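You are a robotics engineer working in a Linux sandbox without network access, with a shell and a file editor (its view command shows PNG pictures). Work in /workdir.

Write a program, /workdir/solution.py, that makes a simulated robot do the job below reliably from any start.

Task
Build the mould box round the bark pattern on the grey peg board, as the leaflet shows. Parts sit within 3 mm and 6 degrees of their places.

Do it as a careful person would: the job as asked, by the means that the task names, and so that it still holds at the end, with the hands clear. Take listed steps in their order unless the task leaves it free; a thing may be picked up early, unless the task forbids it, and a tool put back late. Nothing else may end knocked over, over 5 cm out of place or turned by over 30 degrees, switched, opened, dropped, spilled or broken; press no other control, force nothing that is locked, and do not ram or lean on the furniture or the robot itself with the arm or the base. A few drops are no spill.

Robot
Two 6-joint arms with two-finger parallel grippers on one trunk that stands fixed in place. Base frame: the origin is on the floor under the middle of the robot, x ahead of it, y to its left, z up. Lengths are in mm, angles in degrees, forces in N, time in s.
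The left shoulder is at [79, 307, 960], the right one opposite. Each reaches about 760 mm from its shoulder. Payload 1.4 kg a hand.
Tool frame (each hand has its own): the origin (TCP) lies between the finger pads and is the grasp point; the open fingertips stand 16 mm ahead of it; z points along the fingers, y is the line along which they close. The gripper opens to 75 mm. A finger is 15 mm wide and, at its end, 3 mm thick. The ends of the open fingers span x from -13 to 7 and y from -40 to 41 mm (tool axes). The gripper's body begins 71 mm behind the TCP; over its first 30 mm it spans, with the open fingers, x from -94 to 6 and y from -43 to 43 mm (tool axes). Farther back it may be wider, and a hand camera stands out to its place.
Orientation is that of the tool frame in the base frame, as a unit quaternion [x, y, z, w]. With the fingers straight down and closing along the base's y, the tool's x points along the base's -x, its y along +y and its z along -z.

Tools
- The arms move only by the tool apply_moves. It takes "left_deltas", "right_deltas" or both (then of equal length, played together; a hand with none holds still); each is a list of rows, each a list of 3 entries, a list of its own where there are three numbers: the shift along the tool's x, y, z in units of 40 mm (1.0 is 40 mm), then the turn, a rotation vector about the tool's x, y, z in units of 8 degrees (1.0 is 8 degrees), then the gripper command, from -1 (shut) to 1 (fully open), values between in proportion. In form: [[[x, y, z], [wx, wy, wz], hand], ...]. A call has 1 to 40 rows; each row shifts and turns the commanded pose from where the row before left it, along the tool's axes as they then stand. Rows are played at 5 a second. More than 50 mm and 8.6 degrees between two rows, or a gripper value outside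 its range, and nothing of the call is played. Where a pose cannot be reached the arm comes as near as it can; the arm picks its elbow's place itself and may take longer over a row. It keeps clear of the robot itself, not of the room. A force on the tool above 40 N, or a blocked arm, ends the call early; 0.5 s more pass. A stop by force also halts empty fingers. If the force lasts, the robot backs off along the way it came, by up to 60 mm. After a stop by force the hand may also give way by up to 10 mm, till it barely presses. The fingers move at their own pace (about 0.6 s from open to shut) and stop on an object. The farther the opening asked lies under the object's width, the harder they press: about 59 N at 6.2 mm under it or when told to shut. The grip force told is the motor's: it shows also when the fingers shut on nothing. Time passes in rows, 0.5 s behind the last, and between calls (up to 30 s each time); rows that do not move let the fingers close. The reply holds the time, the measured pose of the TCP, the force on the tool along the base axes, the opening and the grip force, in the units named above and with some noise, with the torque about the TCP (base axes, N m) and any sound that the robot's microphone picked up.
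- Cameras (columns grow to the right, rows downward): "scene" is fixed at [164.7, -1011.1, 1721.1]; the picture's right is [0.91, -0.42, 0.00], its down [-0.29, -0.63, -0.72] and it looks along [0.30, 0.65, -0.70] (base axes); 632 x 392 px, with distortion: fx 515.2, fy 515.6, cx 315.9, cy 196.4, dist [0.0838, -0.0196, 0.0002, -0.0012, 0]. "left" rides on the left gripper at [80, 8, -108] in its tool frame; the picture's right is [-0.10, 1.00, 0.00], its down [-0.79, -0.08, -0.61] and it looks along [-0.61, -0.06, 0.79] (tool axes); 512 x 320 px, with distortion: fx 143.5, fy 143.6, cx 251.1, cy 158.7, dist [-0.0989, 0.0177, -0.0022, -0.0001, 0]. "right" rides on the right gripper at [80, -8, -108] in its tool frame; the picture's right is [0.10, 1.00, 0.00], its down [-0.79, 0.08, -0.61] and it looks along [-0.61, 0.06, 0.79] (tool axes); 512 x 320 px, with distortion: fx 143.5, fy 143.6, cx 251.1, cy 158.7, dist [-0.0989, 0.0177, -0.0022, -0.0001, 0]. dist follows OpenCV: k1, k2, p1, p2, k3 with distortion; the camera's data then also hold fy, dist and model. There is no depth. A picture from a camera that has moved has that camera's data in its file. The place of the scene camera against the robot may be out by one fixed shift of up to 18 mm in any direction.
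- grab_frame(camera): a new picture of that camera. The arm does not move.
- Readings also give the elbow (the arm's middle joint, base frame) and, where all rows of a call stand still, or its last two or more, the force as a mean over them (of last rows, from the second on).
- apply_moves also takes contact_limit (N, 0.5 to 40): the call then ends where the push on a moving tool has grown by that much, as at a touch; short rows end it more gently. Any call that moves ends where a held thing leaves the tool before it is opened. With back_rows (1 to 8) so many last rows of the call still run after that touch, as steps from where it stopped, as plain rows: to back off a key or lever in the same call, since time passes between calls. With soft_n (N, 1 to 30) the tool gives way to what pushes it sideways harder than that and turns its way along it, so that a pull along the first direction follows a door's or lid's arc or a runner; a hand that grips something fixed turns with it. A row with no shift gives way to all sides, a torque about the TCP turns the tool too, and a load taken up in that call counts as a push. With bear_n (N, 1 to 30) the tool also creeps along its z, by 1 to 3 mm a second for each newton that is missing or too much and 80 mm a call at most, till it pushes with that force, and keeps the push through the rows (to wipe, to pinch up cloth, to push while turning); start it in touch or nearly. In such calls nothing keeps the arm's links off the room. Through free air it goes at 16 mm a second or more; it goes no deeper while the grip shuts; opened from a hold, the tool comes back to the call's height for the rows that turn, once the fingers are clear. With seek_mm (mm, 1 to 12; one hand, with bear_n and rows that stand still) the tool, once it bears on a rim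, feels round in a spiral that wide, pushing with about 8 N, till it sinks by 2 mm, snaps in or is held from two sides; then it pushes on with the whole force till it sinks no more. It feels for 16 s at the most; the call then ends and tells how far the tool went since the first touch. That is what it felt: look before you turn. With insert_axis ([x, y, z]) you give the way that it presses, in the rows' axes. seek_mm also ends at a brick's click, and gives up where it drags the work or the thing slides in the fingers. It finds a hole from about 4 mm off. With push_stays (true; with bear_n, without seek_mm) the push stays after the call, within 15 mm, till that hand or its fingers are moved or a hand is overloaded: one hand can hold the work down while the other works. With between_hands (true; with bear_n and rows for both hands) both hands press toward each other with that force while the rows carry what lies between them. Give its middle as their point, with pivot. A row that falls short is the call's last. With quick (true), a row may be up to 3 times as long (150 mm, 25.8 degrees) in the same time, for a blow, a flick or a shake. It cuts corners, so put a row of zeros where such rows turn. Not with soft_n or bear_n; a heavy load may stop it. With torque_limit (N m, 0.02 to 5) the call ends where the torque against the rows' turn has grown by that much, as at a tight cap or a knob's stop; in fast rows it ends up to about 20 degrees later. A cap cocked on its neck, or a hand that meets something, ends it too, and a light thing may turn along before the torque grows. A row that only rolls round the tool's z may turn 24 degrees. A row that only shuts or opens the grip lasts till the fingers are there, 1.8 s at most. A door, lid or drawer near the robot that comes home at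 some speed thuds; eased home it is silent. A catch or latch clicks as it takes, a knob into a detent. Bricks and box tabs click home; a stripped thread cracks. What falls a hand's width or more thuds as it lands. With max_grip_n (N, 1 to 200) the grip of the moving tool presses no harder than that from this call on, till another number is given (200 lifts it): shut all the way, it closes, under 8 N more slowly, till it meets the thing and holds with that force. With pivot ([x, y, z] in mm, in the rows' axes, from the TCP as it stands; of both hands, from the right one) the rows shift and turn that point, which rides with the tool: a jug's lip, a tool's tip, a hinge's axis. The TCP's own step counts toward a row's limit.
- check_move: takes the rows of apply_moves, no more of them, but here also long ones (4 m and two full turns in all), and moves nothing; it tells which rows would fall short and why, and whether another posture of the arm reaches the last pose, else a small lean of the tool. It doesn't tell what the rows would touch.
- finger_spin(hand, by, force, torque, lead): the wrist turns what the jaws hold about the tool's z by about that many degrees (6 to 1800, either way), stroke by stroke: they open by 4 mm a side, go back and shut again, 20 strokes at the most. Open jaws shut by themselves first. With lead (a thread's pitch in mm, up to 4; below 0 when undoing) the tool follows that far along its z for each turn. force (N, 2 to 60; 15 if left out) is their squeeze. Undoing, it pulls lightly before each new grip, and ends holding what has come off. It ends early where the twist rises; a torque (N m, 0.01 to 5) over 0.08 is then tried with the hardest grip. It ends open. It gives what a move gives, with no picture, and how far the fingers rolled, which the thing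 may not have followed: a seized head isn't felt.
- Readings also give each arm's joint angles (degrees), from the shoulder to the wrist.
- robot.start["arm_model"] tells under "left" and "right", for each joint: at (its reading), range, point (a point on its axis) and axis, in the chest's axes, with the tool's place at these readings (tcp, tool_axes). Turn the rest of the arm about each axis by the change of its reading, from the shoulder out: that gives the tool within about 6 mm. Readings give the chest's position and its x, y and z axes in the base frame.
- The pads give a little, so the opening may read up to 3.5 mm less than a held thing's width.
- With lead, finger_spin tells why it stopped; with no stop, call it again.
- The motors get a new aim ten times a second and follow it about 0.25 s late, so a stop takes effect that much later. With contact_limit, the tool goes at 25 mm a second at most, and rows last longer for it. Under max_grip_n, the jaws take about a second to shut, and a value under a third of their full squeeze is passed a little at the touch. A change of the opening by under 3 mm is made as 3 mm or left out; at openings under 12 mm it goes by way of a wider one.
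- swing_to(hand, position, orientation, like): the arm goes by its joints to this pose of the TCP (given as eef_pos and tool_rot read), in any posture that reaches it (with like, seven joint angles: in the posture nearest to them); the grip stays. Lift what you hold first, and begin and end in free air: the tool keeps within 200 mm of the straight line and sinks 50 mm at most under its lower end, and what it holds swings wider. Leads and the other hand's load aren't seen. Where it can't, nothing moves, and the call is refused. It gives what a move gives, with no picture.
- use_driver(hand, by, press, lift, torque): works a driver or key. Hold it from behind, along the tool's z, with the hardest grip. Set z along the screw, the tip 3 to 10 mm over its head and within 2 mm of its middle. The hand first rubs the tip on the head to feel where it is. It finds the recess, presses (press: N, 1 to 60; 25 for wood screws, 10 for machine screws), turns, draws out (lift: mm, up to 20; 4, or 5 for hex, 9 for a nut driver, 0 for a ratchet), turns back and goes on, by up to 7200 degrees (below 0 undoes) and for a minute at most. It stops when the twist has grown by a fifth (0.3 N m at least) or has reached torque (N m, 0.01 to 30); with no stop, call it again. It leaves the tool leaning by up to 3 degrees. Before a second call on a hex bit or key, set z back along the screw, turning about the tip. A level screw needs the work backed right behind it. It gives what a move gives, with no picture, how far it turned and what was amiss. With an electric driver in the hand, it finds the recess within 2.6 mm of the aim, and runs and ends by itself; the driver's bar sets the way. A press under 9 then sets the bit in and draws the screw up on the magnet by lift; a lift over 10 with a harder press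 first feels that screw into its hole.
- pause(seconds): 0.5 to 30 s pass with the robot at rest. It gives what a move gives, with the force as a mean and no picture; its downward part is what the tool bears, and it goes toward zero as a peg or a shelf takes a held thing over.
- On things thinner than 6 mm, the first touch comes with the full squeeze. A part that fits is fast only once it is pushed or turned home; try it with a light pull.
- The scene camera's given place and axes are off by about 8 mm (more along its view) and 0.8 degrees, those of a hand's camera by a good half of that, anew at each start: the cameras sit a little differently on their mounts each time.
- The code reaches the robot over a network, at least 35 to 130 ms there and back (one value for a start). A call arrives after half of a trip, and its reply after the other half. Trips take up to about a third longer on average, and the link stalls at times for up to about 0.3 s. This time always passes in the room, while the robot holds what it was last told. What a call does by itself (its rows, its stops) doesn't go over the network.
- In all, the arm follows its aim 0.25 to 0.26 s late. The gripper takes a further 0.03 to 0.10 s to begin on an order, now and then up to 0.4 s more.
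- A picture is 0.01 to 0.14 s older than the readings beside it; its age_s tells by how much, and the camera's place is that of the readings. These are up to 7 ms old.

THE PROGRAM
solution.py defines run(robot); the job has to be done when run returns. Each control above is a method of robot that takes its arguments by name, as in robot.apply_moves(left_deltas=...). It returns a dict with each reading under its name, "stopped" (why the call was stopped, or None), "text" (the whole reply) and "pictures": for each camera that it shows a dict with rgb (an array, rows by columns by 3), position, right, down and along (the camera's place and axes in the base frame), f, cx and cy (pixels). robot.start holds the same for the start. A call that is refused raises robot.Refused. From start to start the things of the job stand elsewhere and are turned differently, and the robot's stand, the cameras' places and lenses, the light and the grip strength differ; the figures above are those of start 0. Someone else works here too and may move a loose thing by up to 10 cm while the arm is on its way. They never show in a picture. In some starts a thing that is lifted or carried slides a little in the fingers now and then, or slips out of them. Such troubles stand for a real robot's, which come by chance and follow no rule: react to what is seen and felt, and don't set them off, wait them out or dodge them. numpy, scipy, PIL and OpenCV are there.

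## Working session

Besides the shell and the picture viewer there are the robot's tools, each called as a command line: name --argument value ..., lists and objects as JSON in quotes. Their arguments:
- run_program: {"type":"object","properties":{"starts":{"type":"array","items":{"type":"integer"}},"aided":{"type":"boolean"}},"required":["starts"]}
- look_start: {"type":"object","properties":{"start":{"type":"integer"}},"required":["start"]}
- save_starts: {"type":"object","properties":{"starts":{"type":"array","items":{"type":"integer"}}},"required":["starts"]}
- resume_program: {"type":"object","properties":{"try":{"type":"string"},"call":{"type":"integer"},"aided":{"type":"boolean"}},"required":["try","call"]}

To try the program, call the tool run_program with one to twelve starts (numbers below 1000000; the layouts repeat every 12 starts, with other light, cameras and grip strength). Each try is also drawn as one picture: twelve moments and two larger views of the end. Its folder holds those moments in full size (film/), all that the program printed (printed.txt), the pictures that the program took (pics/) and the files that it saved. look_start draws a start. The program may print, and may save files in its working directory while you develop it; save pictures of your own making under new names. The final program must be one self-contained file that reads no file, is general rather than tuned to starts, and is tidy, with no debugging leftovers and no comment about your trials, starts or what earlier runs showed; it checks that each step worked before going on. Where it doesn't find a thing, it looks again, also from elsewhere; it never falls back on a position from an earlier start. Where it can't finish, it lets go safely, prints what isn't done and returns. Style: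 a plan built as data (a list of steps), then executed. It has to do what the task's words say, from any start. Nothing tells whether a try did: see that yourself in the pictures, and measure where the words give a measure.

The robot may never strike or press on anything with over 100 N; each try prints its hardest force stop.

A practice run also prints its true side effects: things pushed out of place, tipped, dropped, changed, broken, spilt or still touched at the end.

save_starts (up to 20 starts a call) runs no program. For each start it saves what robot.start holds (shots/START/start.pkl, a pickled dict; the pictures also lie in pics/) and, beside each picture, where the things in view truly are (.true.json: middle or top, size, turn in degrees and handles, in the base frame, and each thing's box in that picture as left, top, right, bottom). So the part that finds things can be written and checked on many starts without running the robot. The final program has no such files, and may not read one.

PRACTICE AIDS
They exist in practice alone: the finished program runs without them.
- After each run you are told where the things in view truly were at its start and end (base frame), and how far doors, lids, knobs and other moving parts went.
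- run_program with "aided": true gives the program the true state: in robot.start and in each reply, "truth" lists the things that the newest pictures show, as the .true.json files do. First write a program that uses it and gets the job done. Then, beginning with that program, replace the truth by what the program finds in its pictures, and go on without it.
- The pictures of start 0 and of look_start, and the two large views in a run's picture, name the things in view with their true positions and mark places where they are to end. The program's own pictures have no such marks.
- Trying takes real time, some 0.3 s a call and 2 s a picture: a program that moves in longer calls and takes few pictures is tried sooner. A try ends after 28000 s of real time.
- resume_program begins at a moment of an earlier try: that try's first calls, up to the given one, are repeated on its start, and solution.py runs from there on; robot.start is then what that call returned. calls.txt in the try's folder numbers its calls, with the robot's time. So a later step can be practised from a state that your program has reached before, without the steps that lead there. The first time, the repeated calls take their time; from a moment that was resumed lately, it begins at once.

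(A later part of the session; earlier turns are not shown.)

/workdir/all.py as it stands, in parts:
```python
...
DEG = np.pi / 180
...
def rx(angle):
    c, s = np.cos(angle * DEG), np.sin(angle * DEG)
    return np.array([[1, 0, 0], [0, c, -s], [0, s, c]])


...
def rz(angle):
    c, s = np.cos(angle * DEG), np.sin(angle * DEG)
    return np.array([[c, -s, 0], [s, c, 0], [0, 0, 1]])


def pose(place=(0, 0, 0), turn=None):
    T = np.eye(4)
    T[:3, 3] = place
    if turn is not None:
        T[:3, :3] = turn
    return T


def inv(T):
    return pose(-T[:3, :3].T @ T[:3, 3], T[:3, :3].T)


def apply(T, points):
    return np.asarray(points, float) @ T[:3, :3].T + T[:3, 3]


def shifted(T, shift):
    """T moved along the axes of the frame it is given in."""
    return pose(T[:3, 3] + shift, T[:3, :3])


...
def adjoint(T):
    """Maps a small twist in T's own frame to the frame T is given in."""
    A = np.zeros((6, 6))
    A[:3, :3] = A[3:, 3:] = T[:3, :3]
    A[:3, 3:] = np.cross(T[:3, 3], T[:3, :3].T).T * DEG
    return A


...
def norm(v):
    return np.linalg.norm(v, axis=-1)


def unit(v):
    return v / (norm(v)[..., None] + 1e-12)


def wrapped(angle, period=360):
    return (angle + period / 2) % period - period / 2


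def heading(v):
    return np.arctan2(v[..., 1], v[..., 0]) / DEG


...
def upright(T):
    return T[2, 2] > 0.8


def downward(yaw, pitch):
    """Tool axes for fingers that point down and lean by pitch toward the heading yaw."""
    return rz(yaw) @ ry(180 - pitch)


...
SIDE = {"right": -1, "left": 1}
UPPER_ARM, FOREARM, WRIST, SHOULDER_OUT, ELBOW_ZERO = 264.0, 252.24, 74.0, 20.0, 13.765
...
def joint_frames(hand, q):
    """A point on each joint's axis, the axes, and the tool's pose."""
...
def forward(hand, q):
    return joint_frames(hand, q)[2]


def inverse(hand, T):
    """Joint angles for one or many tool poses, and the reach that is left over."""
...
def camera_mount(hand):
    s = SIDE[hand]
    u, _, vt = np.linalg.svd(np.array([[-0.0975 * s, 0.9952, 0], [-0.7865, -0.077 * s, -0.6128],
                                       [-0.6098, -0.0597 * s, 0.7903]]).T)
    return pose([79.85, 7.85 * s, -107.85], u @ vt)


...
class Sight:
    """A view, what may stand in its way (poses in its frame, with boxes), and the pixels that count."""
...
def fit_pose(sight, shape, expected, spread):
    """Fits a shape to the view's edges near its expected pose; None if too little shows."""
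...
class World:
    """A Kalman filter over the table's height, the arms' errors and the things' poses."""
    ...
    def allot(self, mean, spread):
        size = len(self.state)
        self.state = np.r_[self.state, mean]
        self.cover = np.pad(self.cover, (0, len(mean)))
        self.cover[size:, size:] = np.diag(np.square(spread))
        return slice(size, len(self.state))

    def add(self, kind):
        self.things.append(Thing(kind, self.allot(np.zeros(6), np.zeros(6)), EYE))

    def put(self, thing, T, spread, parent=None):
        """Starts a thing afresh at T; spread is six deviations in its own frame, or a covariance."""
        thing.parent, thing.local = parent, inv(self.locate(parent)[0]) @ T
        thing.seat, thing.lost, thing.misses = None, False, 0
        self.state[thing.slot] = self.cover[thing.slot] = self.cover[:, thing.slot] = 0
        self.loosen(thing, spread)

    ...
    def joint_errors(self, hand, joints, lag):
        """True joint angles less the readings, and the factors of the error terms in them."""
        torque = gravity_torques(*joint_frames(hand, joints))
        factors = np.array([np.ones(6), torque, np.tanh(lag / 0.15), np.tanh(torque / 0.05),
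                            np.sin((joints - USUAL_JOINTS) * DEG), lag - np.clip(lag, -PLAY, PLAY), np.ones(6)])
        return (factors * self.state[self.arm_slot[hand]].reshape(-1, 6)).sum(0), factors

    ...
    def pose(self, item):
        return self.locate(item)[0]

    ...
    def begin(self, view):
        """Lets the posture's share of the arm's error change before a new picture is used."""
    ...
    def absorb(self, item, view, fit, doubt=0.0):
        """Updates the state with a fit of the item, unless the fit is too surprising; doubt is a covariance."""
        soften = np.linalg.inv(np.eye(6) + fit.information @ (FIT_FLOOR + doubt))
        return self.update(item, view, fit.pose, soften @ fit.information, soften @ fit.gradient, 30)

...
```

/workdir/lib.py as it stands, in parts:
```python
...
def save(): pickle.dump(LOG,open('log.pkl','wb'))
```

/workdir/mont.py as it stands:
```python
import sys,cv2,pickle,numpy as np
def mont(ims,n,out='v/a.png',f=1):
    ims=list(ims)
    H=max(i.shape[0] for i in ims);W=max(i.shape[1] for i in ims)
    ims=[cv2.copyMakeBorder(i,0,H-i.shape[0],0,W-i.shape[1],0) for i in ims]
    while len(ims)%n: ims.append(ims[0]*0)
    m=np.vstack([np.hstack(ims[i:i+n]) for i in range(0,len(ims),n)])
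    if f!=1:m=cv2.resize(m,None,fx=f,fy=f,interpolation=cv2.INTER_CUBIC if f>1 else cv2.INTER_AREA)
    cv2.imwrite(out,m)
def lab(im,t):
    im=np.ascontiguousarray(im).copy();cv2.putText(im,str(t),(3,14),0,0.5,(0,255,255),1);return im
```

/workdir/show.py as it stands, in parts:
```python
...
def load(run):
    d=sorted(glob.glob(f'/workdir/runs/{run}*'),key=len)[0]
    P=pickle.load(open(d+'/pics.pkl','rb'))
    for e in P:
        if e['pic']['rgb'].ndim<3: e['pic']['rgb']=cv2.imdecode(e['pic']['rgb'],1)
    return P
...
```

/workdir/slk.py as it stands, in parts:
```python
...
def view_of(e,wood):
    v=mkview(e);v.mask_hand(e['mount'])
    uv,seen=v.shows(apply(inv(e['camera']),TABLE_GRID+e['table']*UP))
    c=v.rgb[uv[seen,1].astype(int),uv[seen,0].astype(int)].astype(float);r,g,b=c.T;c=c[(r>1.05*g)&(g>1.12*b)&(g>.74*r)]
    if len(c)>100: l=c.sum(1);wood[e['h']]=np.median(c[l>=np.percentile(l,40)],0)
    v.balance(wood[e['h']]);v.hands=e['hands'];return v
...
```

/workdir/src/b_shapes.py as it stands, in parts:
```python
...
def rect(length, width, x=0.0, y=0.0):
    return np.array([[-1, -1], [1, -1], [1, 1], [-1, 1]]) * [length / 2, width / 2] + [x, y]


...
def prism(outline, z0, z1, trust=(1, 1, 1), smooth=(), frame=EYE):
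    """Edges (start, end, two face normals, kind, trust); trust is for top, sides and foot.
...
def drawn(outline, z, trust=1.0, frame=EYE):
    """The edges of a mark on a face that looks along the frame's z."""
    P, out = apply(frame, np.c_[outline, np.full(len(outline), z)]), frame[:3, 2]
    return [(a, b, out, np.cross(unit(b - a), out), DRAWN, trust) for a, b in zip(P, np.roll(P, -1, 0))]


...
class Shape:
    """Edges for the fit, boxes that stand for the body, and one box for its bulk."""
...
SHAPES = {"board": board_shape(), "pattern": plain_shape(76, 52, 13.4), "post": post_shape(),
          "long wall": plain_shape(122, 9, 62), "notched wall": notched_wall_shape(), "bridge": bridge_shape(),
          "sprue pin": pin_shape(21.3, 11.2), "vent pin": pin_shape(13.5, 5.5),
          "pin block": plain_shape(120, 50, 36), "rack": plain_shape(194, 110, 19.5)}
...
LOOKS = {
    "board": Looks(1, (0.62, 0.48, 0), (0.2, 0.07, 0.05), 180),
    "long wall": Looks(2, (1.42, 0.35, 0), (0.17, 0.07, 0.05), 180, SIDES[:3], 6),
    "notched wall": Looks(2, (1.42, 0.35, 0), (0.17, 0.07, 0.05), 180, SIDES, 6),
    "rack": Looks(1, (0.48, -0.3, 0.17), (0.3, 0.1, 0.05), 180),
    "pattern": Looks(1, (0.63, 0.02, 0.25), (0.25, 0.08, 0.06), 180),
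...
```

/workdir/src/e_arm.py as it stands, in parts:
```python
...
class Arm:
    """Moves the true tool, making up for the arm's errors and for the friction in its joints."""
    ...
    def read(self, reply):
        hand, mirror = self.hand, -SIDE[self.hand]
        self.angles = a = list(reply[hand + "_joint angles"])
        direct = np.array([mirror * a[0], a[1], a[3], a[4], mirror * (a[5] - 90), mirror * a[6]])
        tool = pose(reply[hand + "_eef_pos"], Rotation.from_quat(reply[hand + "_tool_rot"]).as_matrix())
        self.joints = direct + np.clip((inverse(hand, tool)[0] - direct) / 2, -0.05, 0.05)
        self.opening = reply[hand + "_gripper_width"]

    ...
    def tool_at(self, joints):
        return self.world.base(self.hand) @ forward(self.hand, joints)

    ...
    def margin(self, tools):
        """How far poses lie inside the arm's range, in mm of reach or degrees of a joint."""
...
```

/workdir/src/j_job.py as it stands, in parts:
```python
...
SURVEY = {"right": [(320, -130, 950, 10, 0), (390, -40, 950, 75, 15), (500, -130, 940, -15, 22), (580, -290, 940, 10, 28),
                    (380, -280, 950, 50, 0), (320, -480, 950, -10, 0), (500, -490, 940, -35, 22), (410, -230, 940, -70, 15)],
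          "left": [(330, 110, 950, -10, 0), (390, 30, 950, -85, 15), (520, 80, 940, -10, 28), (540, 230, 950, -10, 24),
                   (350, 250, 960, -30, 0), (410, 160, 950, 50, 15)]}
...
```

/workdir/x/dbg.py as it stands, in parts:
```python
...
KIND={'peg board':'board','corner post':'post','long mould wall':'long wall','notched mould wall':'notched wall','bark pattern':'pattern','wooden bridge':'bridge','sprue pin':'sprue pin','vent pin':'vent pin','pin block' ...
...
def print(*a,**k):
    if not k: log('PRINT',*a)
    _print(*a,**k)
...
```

```bash
cd /workdir && cat > sup.py <<'EOF'
from slk import *
import collections
rng=np.random.default_rng(0);S=collections.defaultdict(list);N=collections.defaultdict(list)
old=Shape(prism([(-12.6, -15), (15, -15), (15, -5), (8, -5), (8, 5), (15, 5), (15, 15), (5, 15), (5, 8), (-5, 8),(-5, 15), (-15, 15), (-15, -12.6)],0,66,(1,.6,.4))+drawn(rect(11,11),0,2.0,pose(turn=rx(180))),SHAPES['post'].boxes)
base=np.diag(np.square([.7,.7,.6,.4,.4,.5]))
for run in sys.argv[1:]:
    P=load(run);wood={}
    for i,e in enumerate(P):
        if 'world' not in e: continue
        v=view_of(e,wood)
        if i<14 or i%2: continue
        for k,(kind,T,lost) in enumerate(e['world']):
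            if lost or kind not in('post','board') or norm(T[:3,3])>330: continue
            bl=v.hands+[(X,SHAPES[kk].boxes) for j,(kk,X,l) in enumerate(e['world']) if j!=k and not l]
            s=Sight(v,bl,v.free_between if e['load']==kind else None)
            for name,sh in [(kind,SHAPES[kind])]+[('oldpost',old)]*(kind=='post'):
                f=fit_pose(s,sh,T,base)
                if f and len(f.points)>=25: S[name].append((f.support,len(f.points),i))
                if i%6==0:
                    a=rng.uniform(0,360);W=e['camera']@T;E=inv(e['camera'])@shifted(W,rz(a)[:,0]*rng.uniform(8,25))@pose(turn=rz(rng.uniform(-20,20)))
                    f=fit_pose(s,sh,E,base)
                    if f and len(f.points)>=25: N[name].append(f.support)
for k,v in S.items():
    v=np.array(v);print(k,len(v),'pct 1 5 25 50',np.percentile(v[:,0],[1,5,25,50]),'pts',np.median(v[:,1]),'| null 50 90 99',np.percentile(N[k],[50,90,99]))
EOF
export OMP_NUM_THREADS=1 OPENBLAS_NUM_THREADS=1; (python3 sup.py 023_start38 023_start50 022_start4 > /tmp/a.txt &  python3 sup.py 023_start42 022_start45 022_start48 > /tmp/b.txt; wait); cat /tmp/a.txt /tmp/b.txt
```

```text
board 185 pct 1 5 25 50 [0.52 0.64 0.72 0.8 ] pts 230.0 | null 50 90 99 [0.16 0.31 0.58]
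post 480 pct 1 5 25 50 [0.39 0.46 0.56 0.64] pts 109.5 | null 50 90 99 [0.25 0.42 0.66]
oldpost 484 pct 1 5 25 50 [0.33 0.41 0.53 0.6 ] pts 135.0 | null 50 90 99 [0.24 0.4  0.63]
board 156 pct 1 5 25 50 [0.59 0.65 0.76 0.81] pts 189.0 | null 50 90 99 [0.2  0.34 0.62]
post 409 pct 1 5 25 50 [0.45 0.51 0.62 0.69] pts 103.0 | null 50 90 99 [0.28 0.46 0.6 ]
oldpost 410 pct 1 5 25 50 [0.4  0.49 0.58 0.64] pts 125.5 | null 50 90 99 [0.27 0.41 0.71]
```

```bash
cd /workdir && grep -n "board0:[0-9.,-]*/s\|\*board" runs/02[2-3]*/debug.txt | cut -c1-170 | head -40
```

```text
runs/022_start38/debug.txt:188:[357 479s]   pic 84 r *board0:0.20 *post12:0.25 *post9:0.48 *post11:0.25   
runs/022_start4/debug.txt:275:[581 842s]   pic 127 l board0:0.54/s3 post10:0.57  inhand [-0.1 -0.1  1.6  0.2  0.1 -0.3] err [-0.9 -0.6  1.6] tilt 1/1
runs/023_start38/debug.txt:81:[121 164s]   pic 30 l *board0:0.14 pattern6:0.78   
runs/023_start38/debug.txt:84:[128 172s]   pic 31 l *board0:0.13 pattern6:0.74  inhand [0.1 0.1 0.7 0.2 0.4 0.1] err [-68.2 -26.6  -1.1] tilt 0/1
runs/023_start38/debug.txt:87:[136 182s]   pic 32 l board0:0.52,0.44/s18 pattern6:0.73,0.68  inhand [ 0.3  0.2  0.3  0.   1.1 -0.1] err [-39.3  -0.3  -1.1] tilt 1/1
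runs/023_start38/debug.txt:88:[140 189s]   pic 34 l board0:0.55,0.51/s18 pattern6:0.73,0.69  inhand [ 0.3  0.1  0.4 -0.1  1.1 -0. ] err [-29.2  -0.9  -1.4] tilt 0/0
runs/023_start38/debug.txt:92:[157 209s]   pic 36 l board0:0.73,0.71/s18 pattern6:0.65,0.60  inhand [ 0.3  0.1  0.  -0.2  1.1 -0. ] err [ 0.2 -0.3 -1.1] tilt 1/1
runs/023_start38/debug.txt:115:[237 341s]   pic 53 r *board0:0.81 *bridge8:0.73 *pin block7:0.75 *post9:0.57 *post11:0.63 *post12:0.55 *vent14:0.72 *post10:0.56   
runs/023_start38/debug.txt:164:[378 569s]   pic 81 r board0:0.56/s8 post12:0.77/s8   
runs/023_start38/debug.txt:165:[381 575s]   pic 82 r board0:0.53/s18 post12:0.48 *sprue13:0.40   
runs/023_start38/debug.txt:172:[394 597s]   pic 85 r *board0:0.82 *post9:0.24 *post11:0.27   
runs/023_start38/debug.txt:173:[398 602s]   pic 86 r *board0:0.80 *post10:0.25   
runs/023_start38/debug.txt:200:[425 658s]   pic 93 r board0:0.63/s8 post12:0.43 *sprue13:0.65   
runs/023_start38/debug.txt:206:[439 681s]   pic 96 r *board0:0.80 *vent14:0.82 *post9:0.22 *post11:0.30   
runs/023_start38/debug.txt:230:[476 747s]   pic 103 l board0:0.74/s8 post12:0.72/s8   
runs/023_start38/debug.txt:314:[733 1056s]   pic 155 r board0:0.62,0.65/s3 bridge8:0.67,0.78  inhand [-1.   0.1  0.4 -0.  -0.2  0. ] err [-0.5 -0.1  1.6] tilt 1/1
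runs/023_start50/debug.txt:173:[371 536s]   pic 81 r *board0:0.23 *post12:0.32 *sprue13:0.19 *pattern6:0.28 *post10:0.33 *post11:0.55   
runs/023_start50/debug.txt:215:[431 642s]   pic 96 r board0:0.66/s3 post12:0.56 *sprue13:0.64   
runs/023_start54/debug.txt:209:[352 447s]   pic 85 r board0:0.53,0.65/s18 post9:0.57,0.82  inhand [-0.6  0.   0.8 -0.1 -0.3  0.5] err [ 0.2 -0.6  2.4] tilt 2/2
runs/023_start54/debug.txt:217:[362 457s]   pic 89 r board0:0.52,0.61/s18 *longW2:0.29,- *notchedW3:0.33,- post9:0.59,0.56  inhand [-1.7 -0.   1.3  0.2 -1.4  0.9] err [-4
runs/023_start54/debug.txt:283:[560 756s]   pic 129 l board0:0.68,0.53/s3 post12:0.57,0.63  inhand [-0.2 -0.2 -1.1 -0.7 -0.1  0.1] err [-0.4  1.5  2.5] tilt 0/0
```

```bash
cd /workdir && cat > st.py <<'EOF'
from slk import *
for run in sys.argv[1:]:
    P=load(run);wood={};rows=[]
    for i,e in enumerate(P):
        if 'world' not in e: continue
        v=view_of(e,wood);T=forward(e['h'],e['joints']);q,sp=inverse(e['h'],T)
        if sp>14: continue
        cam=T@camera_mount(e['h']);d=np.array(e['pic']['position'])-cam[:3,3]
        b=[t for t in e['truth'] or [] if t['name']=='peg board']
        kind,B,lost=e['world'][0];msg=''
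        bl=v.hands+[(X,SHAPES[kk].boxes) for j,(kk,X,l) in enumerate(e['world']) if j and not l]
        f=fit_pose(Sight(v,bl),SHAPES['board'],B,np.diag(np.square([5,5,3,1,1,1])))
        if f and f.support>.6 and b:
            Bt=pose([*b[0]['centre'][:2],740],rz(b[0]['yaw']))
            if (e['camera']@f.pose)[:3,0]@Bt[:3,0]<0: Bt=Bt@pose(turn=rz(180))
            C=Bt@inv(f.pose);msg='true-read cam %s model-true %s n %d'%(C[:3,3]-cam[:3,3],e['camera'][:3,3]-C[:3,3],len(f.points))
        print(i,e['h'][0],'elbow %.2f spare %.1f lag %.1f'%(e['joints'][2],sp,e['lag'][2]),'picpos-fk',d,msg)
EOF
export OMP_NUM_THREADS=1; python3 st.py 023_start38 | cut -c1-200 | head -50
```

```text
51 r elbow 36.55 spare 10.2 lag 0.9 picpos-fk [ 0.09 -0.31 -0.36] 
52 r elbow 37.55 spare 11.1 lag 0.0 picpos-fk [ 0.28  0.09 -0.24] true-read cam [-9.51  5.2  -6.18] model-true [ 6.44  0.15 -2.26] n 220
53 r elbow 29.65 spare 4.9 lag -1.3 picpos-fk [ 0.17 -0.18  0.24] true-read cam [-17.27   5.84   1.4 ] model-true [ 9.88  0.91 -3.26] n 105
57 r elbow 37.49 spare 11.0 lag -0.8 picpos-fk [ 0.05  0.06 -0.13] true-read cam [-8.04  9.21 -9.89] model-true [2.89 0.09 0.78] n 258
66 r elbow 35.25 spare 9.0 lag -0.2 picpos-fk [0.08 0.19 0.12] true-read cam [-7.46  9.22 -9.15] model-true [2.44 0.12 0.4 ] n 256
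75 r elbow 35.25 spare 9.0 lag -1.2 picpos-fk [ 0.13 -0.11  0.49] true-read cam [-6.6  13.79 -5.09] model-true [ 1.13 -0.8  -1.08] n 175
81 r elbow 27.75 spare 3.8 lag 0.8 picpos-fk [-0.19 -0.05 -0.75] 
82 r elbow 30.95 spare 5.8 lag 0.1 picpos-fk [0.05 0.06 0.56] 
83 r elbow 37.95 spare 11.4 lag -2.0 picpos-fk [ 0.35 -0.27  0.2 ] 
84 r elbow 24.82 spare 2.4 lag 2.9 picpos-fk [ 0.23 -0.1  -0.06] true-read cam [-14.44   1.47  -5.24] model-true [11.31 -0.85 -1.43] n 83
85 r elbow 38.15 spare 11.6 lag -0.5 picpos-fk [ 0.03  0.01 -0.19] true-read cam [-10.12   8.52  -4.9 ] model-true [ 6.25 -0.2  -2.07] n 145
86 r elbow 36.65 spare 10.3 lag 0.0 picpos-fk [ 0.17  0.2  -0.12] true-read cam [-20.46   7.96   0.22] model-true [11.24  1.53 -1.59] n 129
87 r elbow 29.65 spare 4.9 lag 1.0 picpos-fk [ 0.05  0.02 -0.35] 
88 r elbow 38.19 spare 11.7 lag -2.3 picpos-fk [ 0.16 -0.33  0.04] 
90 r elbow 32.96 spare 7.2 lag -0.6 picpos-fk [ 0.05  0.01 -0.11] true-read cam [-12.38   7.41  -5.93] model-true [10.33  0.45 -1.47] n 148
91 r elbow 37.75 spare 11.3 lag -0.3 picpos-fk [-0.19  0.01  0.08] true-read cam [-18.12   7.58   2.3 ] model-true [10.35  1.54 -2.48] n 120
92 r elbow 33.95 spare 8.0 lag -1.1 picpos-fk [ 0.22  0.21 -0.1 ] 
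93 r elbow 27.65 spare 3.8 lag 2.4 picpos-fk [-0.01  0.06 -0.26] 
94 r elbow 29.13 spare 4.6 lag -0.5 picpos-fk [ 0.19 -0.05  0.07] 
95 r elbow 28.15 spare 4.1 lag 0.0 picpos-fk [ 0.3  -0.2   0.02] true-read cam [-15.42   0.52  -5.2 ] model-true [11.88  1.13 -1.11] n 88
96 r elbow 36.07 spare 9.7 lag -1.3 picpos-fk [ 0.09 -0.44  0.23] true-read cam [-9.97  7.82 -5.25] model-true [ 6.39  0.69 -1.73] n 144
97 r elbow 37.65 spare 11.2 lag 0.2 picpos-fk [-0.14 -0.25  0.2 ] true-read cam [-18.43   8.03   0.84] model-true [ 9.02  0.91 -1.24] n 119
98 r elbow 39.56 spare 13.0 lag -0.9 picpos-fk [0.23 0.13 0.21] 
99 r elbow 39.01 spare 12.5 lag -0.7 picpos-fk [ 0.03 -0.03  0.04] 
143 l elbow 36.45 spare 10.1 lag -1.8 picpos-fk [ 0.34 -1.46  1.51] true-read cam [-3.99  0.64  0.66] model-true [ 1.13 -0.89 -1.64] n 157
173 r elbow 30.75 spare 5.7 lag -0.1 picpos-fk [ 0.43 -0.2  -0.25] true-read cam [-11.65  18.1    6.3 ] model-true [  4.9   -6.83 -15.68] n 87
```

```bash
cd /workdir && cat > st2.py <<'EOF'
from slk import *
def joint(e,v,spread):
    """camera pose from all things with truth"""
    H=np.zeros((6,6));g=np.zeros(6);C=e['camera'];n=0
    for k,(kind,T,lost) in enumerate(e['world']):
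        W=C@T;sh=SHAPES[kind]
        if lost or kind not in('board','post','rack','pin block','bridge') or norm(T[:3,3])>450 or W[2,3]>746 or not upright(W): continue
        c=[t for t in e['truth'] or [] if KIND.get(t['name'])==kind and norm(np.array(t['centre'][:2])-apply(W,sh.middle)[:2])<22 and t['tilt']<1]
        if not c: continue
        per=90 if kind=='post' else 180;y=heading(W[:3,0]);d=wrapped(c[0]['yaw']-y,90)
        if abs(d)>6: continue
        Wt=pose([*c[0]['centre'][:2],740],rz(y+d))
        bl=v.hands+[(X,SHAPES[kk].boxes) for j,(kk,X,l) in enumerate(e['world']) if j!=k and not l]
        f=fit_pose(Sight(v,bl),sh,T,spread)
        if not f or f.support<.55 or len(f.points)<25: continue
        yield k,Wt,f
out=[]
for run in sys.argv[1:]:
    P=load(run);wood={};w=World()
    for kind,l in LOOKS.items():
        for _ in range(l.count): w.add(kind)
    data=[]
    for i,e in enumerate(P):
        if 'world' not in e: continue
        v=view_of(e,wood);sp=inverse(e['h'],forward(e['h'],e['joints']))[1]
        if i<14 or sp>45 and i%3 or e['load']: continue
        data.append((sp,i,e,v,list(joint(e,v,np.diag(np.square([3,3,2,.7,.7,1]))))))
    def use(e,v,F):
        w.begin(v)
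        for k,Wt,f in F:
            w.put(w.things[k],Wt,[.3,.3,.3,.1,.1,.3]);w.things[k].local=pose([0,0,-740])@Wt;w.absorb(w.things[k],v,f)
    w.cover[w.table_slot,w.table_slot]=1e-4
    for sp,i,e,v,F in data:
        if sp>45: use(e,v,F)
    print(run,'base',{h[0]:w.state[w.base_slot[h]][:3] for h in SIDE})
    st,cv=w.state.copy(),w.cover.copy()
    rows=[]
    for sp,i,e,v,F in data:
        if sp>45 or sum(len(f.points) for _,_,f in F)<120: continue
        w.state,w.cover=st.copy(),cv.copy();h=e['h'];s=w.base_slot[h].start
        pts=joint_frames(h,e['joints'])[0];u=unit(pts[3]-pts[1])
        w.cover[s:s+3,s:s+3]+=100*np.outer(u,u)+4*np.eye(3)
        use(e,v,F);d=(w.state-st)[s:s+3];rows.append((h,sp,d@u,np.sqrt(u@w.cover[s:s+3,s:s+3]@u),norm(d-u*(d@u))))
    for h in SIDE:
        for a,b in((0,5),(5,9),(9,14),(14,25),(25,45)):
            r=np.array([x[1:] for x in rows if x[0]==h and a<=x[1]<b])
            if len(r): print('  ',h[0],'spare %d-%d n=%d radial'%(a,b,len(r)),np.round(np.percentile(r[:,1],[10,50,90]),1),'sd %.1f other %.1f'%(np.median(r[:,2]),np.median(r[:,3])))
EOF
export OMP_NUM_THREADS=1 OPENBLAS_NUM_THREADS=1; (python3 st2.py 023_start38 023_start50 022_start4 018_start2 > /tmp/a.txt 2>&1 &  python3 st2.py 023_start42 022_start16 023_start54 022_start38 > /tmp/b.txt 2>&1; wait); cat /tmp/a.txt /tmp/b.txt | cut -c1-120
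```

```text
023_start38 base {'r': array([-21.22,   0.42,  -0.05]), 'l': array([10.03,  2.23, -0.11])}
   r spare 0-5 n=4 radial [-13.9 -11.4  -9.4] sd 0.9 other 1.0
   r spare 5-9 n=2 radial [-10.4  -7.8  -5.3] sd 0.9 other 2.0
   r spare 9-14 n=8 radial [-5.2 -4.7 -3.6] sd 1.1 other 0.6
   r spare 14-25 n=4 radial [-3.6 -1.5  0.3] sd 1.0 other 1.1
   r spare 25-45 n=3 radial [-1.3 -0.4 -0. ] sd 1.0 other 0.5
   l spare 9-14 n=1 radial [-2. -2. -2.] sd 1.1 other 1.1
   l spare 14-25 n=3 radial [-1.1 -0.2  0.4] sd 1.0 other 0.6
   l spare 25-45 n=4 radial [-0.7 -0.4 -0.2] sd 0.9 other 0.5
023_start50 base {'r': array([-22.36,   1.59,   0.11]), 'l': array([9.7 , 1.88, 0.17])}
   r spare 0-5 n=3 radial [-16.6 -14.1 -14.1] sd 1.1 other 2.0
   r spare 5-9 n=7 radial [-10.6  -8.1  -5.6] sd 1.4 other 0.8
   r spare 9-14 n=11 radial [-8.3 -4.7 -3.8] sd 1.1 other 0.7
   r spare 14-25 n=5 radial [-1.2 -1.  -0.6] sd 1.1 other 1.4
   r spare 25-45 n=5 radial [-1.1 -0.5 -0.1] sd 1.1 other 1.0
   l spare 5-9 n=1 radial [-1.4 -1.4 -1.4] sd 0.8 other 0.6
   l spare 9-14 n=2 radial [-1.5 -1.5 -1.4] sd 0.8 other 0.5
   l spare 14-25 n=4 radial [-1.2 -0.5 -0.3] sd 0.9 other 0.6
   l spare 25-45 n=12 radial [-1.5 -0.3  0.4] sd 1.0 other 0.6
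022_start4 base {'r': array([-0.99,  1.31,  0.11]), 'l': array([-9.91, -1.09,  0.08])}
   r spare 0-5 n=2 radial [0.8 0.8 0.9] sd 0.8 other 1.8
   r spare 5-9 n=2 radial [0.6 0.6 0.6] sd 0.8 other 0.7
   r spare 9-14 n=4 radial [-1.2 -0.7 -0.2] sd 0.9 other 0.6
   r spare 14-25 n=17 radial [-0.5 -0.1  0.4] sd 0.8 other 0.6
   r spare 25-45 n=23 radial [-0.9  0.2  0.4] sd 0.7 other 0.6
   l spare 0-5 n=1 radial [0.4 0.4 0.4] sd 1.3 other 0.5
   l spare 5-9 n=1 radial [0.4 0.4 0.4] sd 0.8 other 0.8
   l spare 9-14 n=2 radial [-0.5 -0.5 -0.5] sd 1.2 other 1.6
   l spare 14-25 n=9 radial [-1.5 -1.2 -0.1] sd 1.1 other 1.0
   l spare 25-45 n=7 radial [-0.5 -0.1  0.1] sd 1.1 other 1.0
Traceback (most recent call last):
  File "/workdir/st2.py", line 19, in <module>
    P=load(run);wood={};w=World()
  File "/workdir/show.py", line 5, in load
    P=pickle.load(open(d+'/pics.pkl','rb'))
                  ~~~~^^^^^^^^^^^^^^^^^^^^
FileNotFoundError: [Errno 2] No such file or directory: '/workdir/runs/018_start2/pics.pkl'
023_start42 base {'r': array([ 6.09, -2.69, -0.25]), 'l': array([-8.03, -0.02, -0.04])}
   r spare 0-5 n=1 radial [-1.9 -1.9 -1.9] sd 1.1 other 1.3
   r spare 5-9 n=2 radial [-1.3 -0.4  0.6] sd 1.0 other 0.5
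   r spare 9-14 n=3 radial [-0.3  0.3  0.6] sd 1.0 other 0.6
   r spare 14-25 n=3 radial [-0.7  0.2  0.5] sd 1.0 other 0.7
   r spare 25-45 n=6 radial [-0.7 -0.3  0.3] sd 1.1 other 0.7
   l spare 9-14 n=5 radial [-0.7  0.2  0.3] sd 1.1 other 0.6
   l spare 14-25 n=3 radial [0.2 0.3 0.3] sd 1.0 other 0.5
   l spare 25-45 n=10 radial [-0.8  0.6  1.7] sd 1.1 other 0.8
022_start16 base {'r': array([-0.98,  1.02, -0.04]), 'l': array([-10.62,  -1.8 ,  -0.02])}
   r spare 0-5 n=1 radial [1.2 1.2 1.2] sd 0.8 other 0.4
   r spare 5-9 n=1 radial [1.1 1.1 1.1] sd 0.7 other 0.6
   r spare 9-14 n=5 radial [-1.  -0.2  0.5] sd 0.9 other 0.6
   r spare 14-25 n=7 radial [-0.1  0.7  0.8] sd 0.8 other 0.4
   r spare 25-45 n=4 radial [-0.8 -0.4 -0.2] sd 0.8 other 0.4
   l spare 0-5 n=1 radial [-1.3 -1.3 -1.3] sd 1.0 other 0.7
   l spare 5-9 n=2 radial [0.4 0.8 1.2] sd 1.2 other 1.5
   l spare 9-14 n=4 radial [0.3 1.  1.5] sd 0.9 other 0.7
   l spare 14-25 n=18 radial [-0.2  0.7  1.3] sd 0.8 other 0.8
   l spare 25-45 n=8 radial [-0.5 -0.   0.2] sd 0.9 other 0.6
023_start54 base {'r': array([ 6.78, -3.06,  0.01]), 'l': array([-7.17,  0.52, -0.07])}
   r spare 0-5 n=1 radial [0.5 0.5 0.5] sd 1.2 other 0.4
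   r spare 5-9 n=2 radial [-1.8 -0.3  1.1] sd 1.1 other 1.2
   r spare 9-14 n=1 radial [1.1 1.1 1.1] sd 1.0 other 1.1
   r spare 14-25 n=4 radial [-2.2 -0.5  0. ] sd 0.9 other 1.0
   r spare 25-45 n=7 radial [-0.3  0.   0.3] sd 1.0 other 0.5
   l spare 9-14 n=9 radial [-0.3  0.8  1.2] sd 1.1 other 0.5
   l spare 14-25 n=2 radial [0.1 0.1 0.1] sd 0.9 other 0.6
   l spare 25-45 n=20 radial [-0.1  0.6  1.5] sd 1.2 other 0.7
022_start38 base {'r': array([-22.45,   0.64,   0.01]), 'l': array([ 9.74,  1.73, -0.23])}
   r spare 0-5 n=1 radial [0. 0. 0.] sd 10.3 other 0.0
   r spare 5-9 n=1 radial [-5.4 -5.4 -5.4] sd 1.9 other 1.2
   r spare 9-14 n=1 radial [-4.5 -4.5 -4.5] sd 1.5 other 0.2
   r spare 14-25 n=6 radial [-2.1 -1.1 -0.4] sd 1.4 other 0.5
   r spare 25-45 n=1 radial [-0.2 -0.2 -0.2] sd 1.0 other 0.4
   l spare 9-14 n=3 radial [-1.8 -1.6 -0.5] sd 1.1 other 0.1
   l spare 14-25 n=4 radial [-0.3 -0.1  0. ] sd 1.0 other 1.1
   l spare 25-45 n=14 radial [-0.7 -0.   0.2] sd 1.0 other 0.6
```

```bash
cd /workdir && sed -n '108,125p;158,215p' runs/023_start38/debug.txt | cut -c1-170 | grep -v "cands\|pressed"; echo; grep -n "PICK\|hold\|PRINT" runs/023_start50/debug.txt | cut -c1-190 | head -32
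```

```text
[209 302s]   pic 47 r board0:0.77,0.83 post10:0.56,0.47  inhand [ 0.7  0.1 -0.2 -0.2  0.9  0.3] err [-0.4 -0.2  0.7] tilt 1/1
[213 308s]   settled [0.2 0.4 1.9] rot [ 0.2 -0.2 -0.1] 
[221 316s]   pic 49 r board0:0.80,0.84 post10:0.43,0.71   
[229 331s]   pic 51 r   
[233 336s]   pic 52 r   
[237 341s]   pic 53 r *board0:0.81 *bridge8:0.73 *pin block7:0.75 *post9:0.57 *post11:0.63 *post12:0.55 *vent14:0.72 *post10:0.56   
[237 341s] ADOPT sprue13 [ 700.6 -216.2  738.9] yaw -2 tilt 0
[237 341s]       truth {'centre': [693.0, -214.0, 774.0], 'yaw': 131.0, 'tilt': 0} est centre [ 700.5 -216.2  772.9]
[237 341s]   SEATED post10 [-0.4 -0.1  0.7 -0.1  0.5  0.8]
[237 341s] PICK post11 right [ 434.7 -273.1  739.3] yaw 6 tilt 0 pitch 25>25 tcp [ 0.  0. 36.] cost 2.3 -> [513.3 -13.5 760.8] yaw 102 tilt 0 seat
[241 359s]   pic 54 r post11:0.71   
[244 362s]   pic 55 r post11:0.74   
[250 369s]   settled [ 1.1 -0.3 -0.2] rot [-0.4 -0.1  0.3] 
[251 370s]   hold 29.7 [ 0.5 -1.4 -0.5  0.5  0.1 -0.3]
[254 373s]   pic 56 r post11:0.58  inhand [ 0.3  0.2 -0.3  0.4  0.2 -0.1] err [-2.  -2.3  0.4] tilt 0/0
[363 546s]   settled [-0.5  0.1  2.2] rot [-0.6  0.   0.1] 
[371 554s]   pic 79 r board0:0.88,0.89 post11:0.52,0.50   
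[371 554s]   SEATED post11 [-0.4 -0.1  0.9 -0.1 -0.1  0. ]
[371 554s] PICK post12 right [ 688.6 -115.9  739.2] yaw -30 tilt 0 pitch 65>65 tcp [ 0.  -5.4 59.5] cost 13.0 -> [355.6  54.4 761.2] yaw -78 tilt 0 seat
[378 569s]   pic 81 r board0:0.56/s8 post12:0.77/s8   
[381 575s]   pic 82 r board0:0.53/s18 post12:0.48 *sprue13:0.40   
[381 575s] PRINT Trying again: the right arm cannot reach that far.
[381 575s] PICK post12 right [ 698.4 -113.6  739.2] yaw -29 tilt 0 pitch 50>50 tcp [-3.3 -3.3 60.9] cost 22.8 -> [380.  180.  738.9] yaw 15 tilt 0 stage
[386 587s]   pic 83 r *longW1:0.56 *post12:0.31 *sprue13:0.82   
[386 587s] PRINT Trying again: the post is not where it was.
[388 591s]   SWING STRAINED [ 0.2 -2.8  3.2 -1.4  0.4  0.2]
[390 592s]   pic 84 r *pin block7:0.34 *vent14:0.19   
[394 597s]   pic 85 r *board0:0.82 *post9:0.24 *post11:0.27   
[398 602s]   pic 86 r *board0:0.80 *post10:0.25   
[398 602s] ADOPT post12 [ 694.9 -112.6  739. ] yaw -30 tilt 0
[398 602s]       truth {'centre': [686.0, -115.0, 773.0], 'yaw': -30.0, 'tilt': 0} est centre [ 694.9 -112.6  772. ]
[398 602s] PICK post12 right [ 694.9 -112.6  739. ] yaw -30 tilt 0 pitch 50>50 tcp [-3.3 -3.3 60.9] cost 21.7 -> [380. 180. 739.] yaw 15 tilt 0 stage
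[402 618s]   pic 87 r *longW1:0.31 post12:0.41 *sprue13:0.12   
[405 621s]   pic 88 r *post12:0.20 *sprue13:0.17   
[405 621s] PRINT Trying again: the post is not where it was.
[410 627s]   pic 89 r *post9:0.24   
[414 632s]   pic 90 r *pin block7:0.26 *notchedW4:0.29 *sprue13:0.77 *vent14:0.17   
[418 637s]   pic 91 r *bridge8:0.71 *pin block7:0.22 *sprue13:0.73 *vent14:0.59   
[418 637s] ADOPT post12 [ 692.6 -115.2  738.9] yaw -30 tilt 0
[418 637s]       truth {'centre': [686.0, -115.0, 773.0], 'yaw': -30.0, 'tilt': 0} est centre [ 692.6 -115.2  771.9]
[418 637s] ADOPT sprue13 [ 700.5 -215.1  738.7] yaw 8 tilt 0
[418 637s]       truth {'centre': [693.0, -214.0, 774.0], 'yaw': 131.0, 'tilt': 0} est centre [ 700.3 -215.1  772.7]
[418 637s] PICK post12 right [ 692.6 -115.2  738.9] yaw -30 tilt 0 pitch 65>65 tcp [ 0.  -5.4 59.5] cost 15.1 -> [362.2  54.5 761.1] yaw -77 tilt 0 seat
[422 651s]   pic 92 r board0:0.36 post12:0.63   
[425 658s]   pic 93 r board0:0.63/s8 post12:0.43 *sprue13:0.65   
[425 658s] PRINT Trying again: the right arm cannot reach that far.
[425 658s] PICK post12 right [ 695.3 -114.9  738.9] yaw -29 tilt 0 pitch 50>50 tcp [-3.3 -3.3 60.9] cost 21.8 -> [380.  180.  738.6] yaw 15 tilt 0 stage
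[430 669s]   pic 94 r *post12:0.33 *sprue13:0.85   
[430 669s] PRINT Trying again: the post is not where it was.
[435 676s]   pic 95 r *pin block7:0.32 *vent14:0.12   
[439 681s]   pic 96 r *board0:0.80 *vent14:0.82 *post9:0.22 *post11:0.30   
[443 686s]   pic 97 r *post10:0.26   
[443 686s] ADOPT pin block7 [ 550.5 -222.8  739.1] yaw -79 tilt 0
[443 686s]       truth {'centre': [544.0, -222.0, 758.0], 'yaw': -79.0, 'tilt': 0} est centre [ 550.5 -222.7  757.1]

30:[62 76s] PICK board0 left [525.5  38.2 738.8] yaw -3 tilt 0 pitch 25>25 tcp [67.5 50.  42.4] cost 3.6 -> [489.1  59.2 738.8] yaw 10 tilt 0 stage
36:[76 121s]   hold 9.9 [-0.5 -0.9  2.3  0.2 -0.3  0.1]
79:[117 164s] PICK board0 left [502.4  56.8 739.5] yaw 12 tilt 0 pitch 35>35 tcp [ 66.6 -50.   41.9] cost 3.6 -> [489.1  59.2 738.8] yaw 10 tilt 0 stage
86:[129 178s]   hold 9.9 [ 0.5  0.3 -1.9 -0.4  0.1  0.1]
98:[143 191s] PICK pattern6 left [403.1 201.1 740.4] yaw -29 tilt 0 pitch 15>15 tcp [-4.1  0.  21.5] cost 1.9 -> [490.3  58.1 762.3] yaw 9 tilt 0 seat
102:[158 208s]   hold 51.4 [ 0.3 -0.9  0.2  0.7  0.2 -0. ]
111:[184 240s] PICK post10 right [ 435.7 -272.8  739.1] yaw 6 tilt 0 pitch 40>40 tcp [ 0.  0. 36.] cost 4.4 -> [567.4  19.5 761. ] yaw 99 tilt 0 seat
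115:[203 286s]   hold 29.6 [ 1.   0.5  0.2 -0.1 -0.4 -0.1]
129:[247 336s] PICK post11 right [ 568.5 -117.8  739.6] yaw 34 tilt 1 pitch 25>25 tcp [ 0.  0. 36.] cost 2.0 -> [428.8  -2.4 761.8] yaw 9 tilt 0 seat
133:[261 366s]   hold 29.8 [-0.3  0.8 -1.3 -0.4  0.1  0.2]
143:[291 404s] PICK post9 left [ 441.4 -217.2  739.7] yaw 78 tilt 0 pitch 55>55 tcp [ 0.  0. 57.] cost 9.0 -> [551.2 117.9 761.7] yaw -171 tilt 0 seat
147:[311 445s]   hold 29.4 [-0.2  0.4 -1.  -0.3 -0.   0.1]
157:[339 480s] PICK post12 right [ 689.8 -115.6  740.1] yaw -29 tilt 0 pitch 65>65 tcp [ 0.  -5.4 59.5] cost 13.6 -> [412.8  96.1 762. ] yaw -81 tilt 0 seat
160:[351 501s] PRINT Trying again: the post is not where it was.
171:[364 519s] PICK post12 right [ 693.  -112.9  740.1] yaw -30 tilt 0 pitch 65>65 tcp [ 0.  -5.4 59.5] cost 13.8 -> [412.9  96.  762.4] yaw -81 tilt 0 seat
174:[371 536s] PRINT Trying again: the post is not where it was.
185:[384 556s] PICK post12 right [ 692.3 -114.3  740.3] yaw -30 tilt 0 pitch 65>65 tcp [ 0.  -5.4 59.5] cost 13.9 -> [412.9  95.8 762.6] yaw -81 tilt 0 seat
188:[391 573s] PRINT Trying again: the post is not where it was.
199:[404 591s] PICK post12 right [ 692.  -113.8  740.1] yaw -30 tilt 0 pitch 65>65 tcp [ 0.  -5.4 59.5] cost 13.3 -> [413.   95.8 762.5] yaw -81 tilt 0 seat
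202:[411 607s] PRINT Trying again: the post is not where it was.
213:[424 626s] PICK post12 right [ 692.3 -113.8  740.3] yaw -31 tilt 0 pitch 65>65 tcp [ 0.  -5.4 59.5] cost 13.1 -> [413.   95.8 762.7] yaw -81 tilt 0 seat
217:[434 647s]   hold 29.8 [ 5.1  2.7  0.9 -0.7  0.2  0.7]
227:[466 683s] PICK notchedW3 left [567.6 226.8 746.9] yaw -25 tilt 1 pitch 25>25 tcp [ 0.  0. 34.] cost 2.2 -> [420.9  46.9 762. ] yaw -81 tilt 0 seat
231:[483 709s]   hold 8.2 [-0.6 -0.  -0.8 -0.1 -0.   0. ]
242:[516 748s] PICK notchedW4 left [609.5 319.  747.7] yaw -25 tilt 1 pitch 30>30 tcp [ 0.  0. 34.] cost 3.2 -> [559.1  69.1 761.8] yaw -81 tilt 0 seat
246:[531 767s]   hold 8.2 [-0.3  0.9  1.5 -0.3  0.  -0. ]
257:[564 805s] PICK longW1 left [588.3 272.3 747.5] yaw -25 tilt 0 pitch 20>20 tcp [ 0.  0. 47.] cost 2.8 -> [482.2 107.2 762.4] yaw 9 tilt 0 seat
261:[588 835s]   hold 8.3 [-0.6  0.   1.2 -0.5  0.1  0.2]
272:[616 868s] PICK longW2 left [629.2 363.  748.4] yaw -25 tilt 0 pitch 30>30 tcp [ 0.  0. 47.] cost 3.5 -> [498.    8.3 762.5] yaw 9 tilt 0 seat
276:[632 889s]   hold 8.3 [-0.4 -0.5  0.4  0.2  0.5 -0. ]
287:[661 923s] PICK bridge8 right [ 356.1 -264.1  740.9] yaw 67 tilt 0 pitch 30>30 tcp [-5.   0.  19.7] cost 3.1 -> [490.2  57.7 810.6] yaw 9 tilt 0 seat
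291:[676 946s]   hold 23.0 [-1.2 -0.3 -1.1  0.  -0.  -0.4]
```

```bash
cd /workdir && cat > ed.py <<'EOF'
def sub(f,a,b,n=1):
    f='/workdir/src/'+[x for x in __import__('os').listdir('/workdir/src') if x.startswith(f)][0]
    s=open(f).read();assert s.count(a)==n,(f,a,s.count(a));open(f,'w').write(s.replace(a,b))
EOF
python3 - <<'EOF'
from ed import sub
sub('a','''JOINT_LOW = np.array([-140, -85, 14, -86, -84, -116])
JOINT_HIGH = np.array([140, 115, 170, 86, 84, 116])
''','''JOINT_LOW = np.array([-140, -85, 27, -86, -84, -116])
JOINT_HIGH = np.array([140, 115, 170, 86, 84, 116])
SPANS = np.arange(UPPER_ARM + FOREARM - 2.5, 0, -1)[::-1]
''')
sub('a','''def inverse(hand, T):
    """Joint angles for one or many tool poses, and the reach that is left over."""
''','''def stretch(span):
    """How nearly the arm is stretched, from 0 to 1, at a span from shoulder to wrist."""
    return np.exp((span - UPPER_ARM - FOREARM) / 9)


def inverse(hand, T, loss=0.0):
    """Joint angles for one or many tool poses, and the reach that is left over; a stretched arm is shorter by loss."""
''')
sub('a','''    span = np.hypot(r, z)
''','''    reached = np.maximum.accumulate(SPANS - loss * stretch(SPANS))
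    span = np.interp(np.hypot(r, z), reached, SPANS)
''')
sub('a','''    return q, UPPER_ARM + FOREARM - span
''','''    return q, reached[-1] + 2.5 - np.hypot(r, z)
''')
sub('d','''        self.mount_slot = {''','''        self.loss_slot = {hand: self.allot([2], [7]) for hand in SIDE}
        self.mount_slot = {''')
sub('d','''    def offsets(self, hand):''','''    def loss(self, hand):
        """How much of its reach an arm loses as it is stretched."""
        return self.state[self.loss_slot[hand]][0]

    def offsets(self, hand):''')
sub('d','''    def locate_tool(self, hand, joints, lag):
        errors, factors = self.joint_errors(hand, joints, lag)
        points, axes, T = joint_frames(hand, joints + errors)
        screws = adjoint(self.base(hand)) @ np.c_[np.cross(points, axes) * DEG, axes].T
''','''    def true_frames(self, hand, true_joints):
        """The joints' points and axes, the tool's pose, and how the tool moves with the loss of reach."""
        points, axes, T = joint_frames(hand, true_joints)
        base, span = self.base(hand), points[1] - points[3]
        inward = unit(span) * stretch(norm(span))
        return apply(base, points), axes @ base[:3, :3].T, base @ shifted(T, self.loss(hand) * inward), inward

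    def locate_tool(self, hand, joints, lag):
        errors, factors = self.joint_errors(hand, joints, lag)
        points, axes, T, inward = self.true_frames(hand, joints + errors)
        screws = np.c_[np.cross(points, axes) * DEG, axes].T
''')
sub('d','''        return self.base(hand) @ T, J
''','''        J[:3, self.loss_slot[hand]] = inward[:, None]
        return T, J
''')
sub('e','''        return self.world.base(self.hand) @ forward(self.hand, joints)

    def joints_for(self, tools):
        return inverse(self.hand, inv(self.world.base(self.hand)) @ tools)[0]
''','''        return self.world.true_frames(self.hand, joints)[2]

    def solve(self, tools):
        return inverse(self.hand, inv(self.world.base(self.hand)) @ tools, self.world.loss(self.hand))

    def joints_for(self, tools):
        return self.solve(tools)[0]
''')
sub('e','''        q, spare = inverse(self.hand, inv(self.world.base(self.hand)) @ tools)
''','''        q, spare = self.solve(tools)
''')
sub('e','''        goal = inv(self.world.base(self.hand)) @ goal
        for attempt in range(12):
            points, axes, tool = joint_frames(self.hand, self.true_joints)
''','''        for attempt in range(12):
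            points, axes, tool, _ = self.world.true_frames(self.hand, self.true_joints)
''')
EOF
cat plan_test.py | head -40; cat > t.py <<'EOF'
from dev import *
for h in SIDE: print(h,[round(float(inverse(h,pose(s[:3],downward(*s[3:])))[1])) for s in SURVEY[h]])
w=World();a=Arm.__new__(Arm);a.world,a.hand=w,'right';w.state[w.loss_slot['right']]=18
for x in range(570,620,5):
    T=pose([x,-290,940],downward(10,28));q=a.joints_for(T);print(x,'%.1f'%a.margin(T),q[2].round(1),(a.tool_at(q)-T)[:3,3])
EOF
python3 t.py
```

```text
from dev import *
class PArm(Arm):
    def __init__(s,w,h): s.world,s.hand,s.load,s.setbacks=w,h,None,[]
def tw(s):
    w=World()
    def add(k,T): w.add(k);w.put(w.things[-1],T,[1]*6)
    for t in alltruth(s): add(KIND[t['name']],truth_pose(t))
    if not w.of_kind('rack'):
        P=[w.pose(t) for t in w.of_kind('long wall','notched wall')];add('rack',pose([*np.mean([p[:2,3] for p in P],0),740],P[0][:3,:3]@rz(90)))
    if not w.of_kind('pin block'): add('pin block',w.pose(w.of_kind('vent pin')[0])@pose([-30,0,-5]))
    return w
def simulate(w,steps=None,x0=300):
    arms=[PArm(w,h) for h in SIDE];B=w.of_kind('board')[0];out=[];ok=True
    for kind,(bs,sts) in SEATS.items():
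        st=Thing(kind,None);base=w.of_kind(bs)[0];seats=[w.pose(base)@x for x in sts]
        for n in range(4*len(seats)+1):
            p=Planner(w,arms,lambda P:P[:,0]>x0);things=[t for t in w.of_kind(st.kind) if t.parent is None]
            if not things or not seats: break
            m=p.next_move(things,seats)
            if m is NO_MOVE:
                out.append(st.kind+' FAIL');ok=False
                for t,x in zip(things,seats): w.put(t,x,[1]*6,base)
                break
            pit=lambda tl:np.degrees(np.arctan2(-tl[2,0],-tl[2,2]))
            out.append('%s%s%s%.0f,z%.0f/%.0f'%(st.kind[0],m.arm.hand[0].upper(),'' if m.seats else '*%.0f>'%pit(w.pose(m.thing)@m.grasp),pit(m.target@m.grasp),m.grasp[2,3],m.cost))
            w.put(m.thing,m.target,[1]*6,base if m.seats else None);seats=[x for x in seats if not m.seats or norm(apply(x,m.thing.shape.middle)-apply(m.target,m.thing.shape.middle))>5]
        else: ok=False;out.append('LOOP')
    return ok,out
if __name__=='__main__':
  for s in map(int,sys.argv[1:] or range(12)):
    t0=time.time();print(s,' '.join(simulate(tw(s))[1]),'%.0fs'%(time.time()-t0),flush=True)
right [113, 66, 49, 39, 112, 108, 50, 113]
left [97, 59, 46, 50, 119, 94]
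570 33.3 62.5 [0. 0. 0.]
575 28.8 60.0 [0. 0. 0.]
580 24.3 57.3 [0. 0. 0.]
585 19.9 54.4 [0. 0. 0.]
590 15.4 51.2 [0. 0. 0.]
595 10.9 47.4 [0. 0. 0.]
600 6.3 42.4 [0. 0. 0.]
605 1.8 25.0 [-1.42 -0.01 -0.67]
610 -2.7 25.0 [-5.54 -0.03 -2.56]
615 -7.3 25.0 [-9.68 -0.06 -4.43]
```

```bash
cd /workdir && python3 - <<'EOF'
from ed import sub
sub('a','''    reached = np.maximum.accumulate(SPANS - loss * stretch(SPANS))
    span = np.interp(np.hypot(r, z), reached, SPANS)
''','''    reached = SPANS - loss * stretch(SPANS)
    usable = reached.argmax() + 1
    span = np.interp(np.hypot(r, z), reached[:usable], SPANS[:usable])
''')
sub('a','reached[-1] + 2.5','reached.max() + 2.5')
EOF
cat > st3.py <<'EOF'
src=open('st2.py').read().split("out=[]")[0];exec(src)
for run in sys.argv[1:]:
    P=load(run);wood={};w=World();n0=len(w.state)
    for kind,l in LOOKS.items():
        for _ in range(l.count): w.add(kind)
    w.cover[w.table_slot,w.table_slot]=1e-4;rej=0;tot=0
    for i,e in enumerate(P):
        if 'world' not in e: continue
        v=view_of(e,wood);sp=inverse(e['h'],forward(e['h'],e['joints']))[1]
        if i<14 or sp>45 and i%3 or e['load']: continue
        w.begin(v)
        for k,Wt,f in joint(e,v,np.diag(np.square([3,3,2,.7,.7,1]))):
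            w.put(w.things[k],Wt,[.4,.4,.3,.1,.1,.4]);w.things[k].local=pose([0,0,-740])@Wt;ok=w.absorb(w.things[k],v,f)
            if sp<15: tot+=1;rej+=not ok
    print(run,'rejected',rej,tot,{h[0]:(w.state[w.base_slot[h]][:3],round(w.loss(h),1),w.offsets(h)) for h in SIDE});np.save('state_%s.npy'%run,w.state[:n0])
EOF
export OMP_NUM_THREADS=1 OPENBLAS_NUM_THREADS=1; (python3 st3.py 023_start38 022_start4 > /tmp/a.txt 2>&1 &  python3 st3.py 023_start50 023_start42 > /tmp/b.txt 2>&1; wait); cat /tmp/a.txt /tmp/b.txt | cut -c1-260
```

```text
023_start38 rejected 2 39 {'r': (array([-21.48,   0.68,   0.31]), np.float64(17.6), array([ 0.26,  0.78, -0.94, -4.37,  1.17,  0.4 ])), 'l': (array([ 9.85,  1.29, -0.15]), np.float64(3.7), array([ 0.49,  0.81, -0.28,  2.14,  1.33, -0.96]))}
022_start4 rejected 0 30 {'r': (array([-0.53,  0.81,  0.21]), np.float64(0.1), array([ 0.43,  0.65, -0.18, -0.45,  1.36,  0.11])), 'l': (array([-9.66, -0.7 ,  0.57]), np.float64(0.1), array([-0.81,  0.51, -0.53, -1.91, -2.45, -1.17]))}
023_start50 rejected 0 54 {'r': (array([-22.07,   1.3 ,   0.68]), np.float64(19.3), array([ 0.19,  0.87, -0.94, -4.59,  1.31,  0.42])), 'l': (array([ 9.33,  1.7 , -0.08]), np.float64(3.5), array([ 0.52,  0.87, -0.31,  2.08,  1.4 , -1.28]))}
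023_start42 rejected 0 30 {'r': (array([ 6.73, -2.35, -0.33]), np.float64(2.0), array([-0.58,  1.1 , -0.52,  1.49, -1.75,  0.56])), 'l': (array([-5.7 ,  0.6 , -0.33]), np.float64(2.6), array([-0.09,  0.68, -0.4 , -1.28, -0.12, -0.88]))}
```

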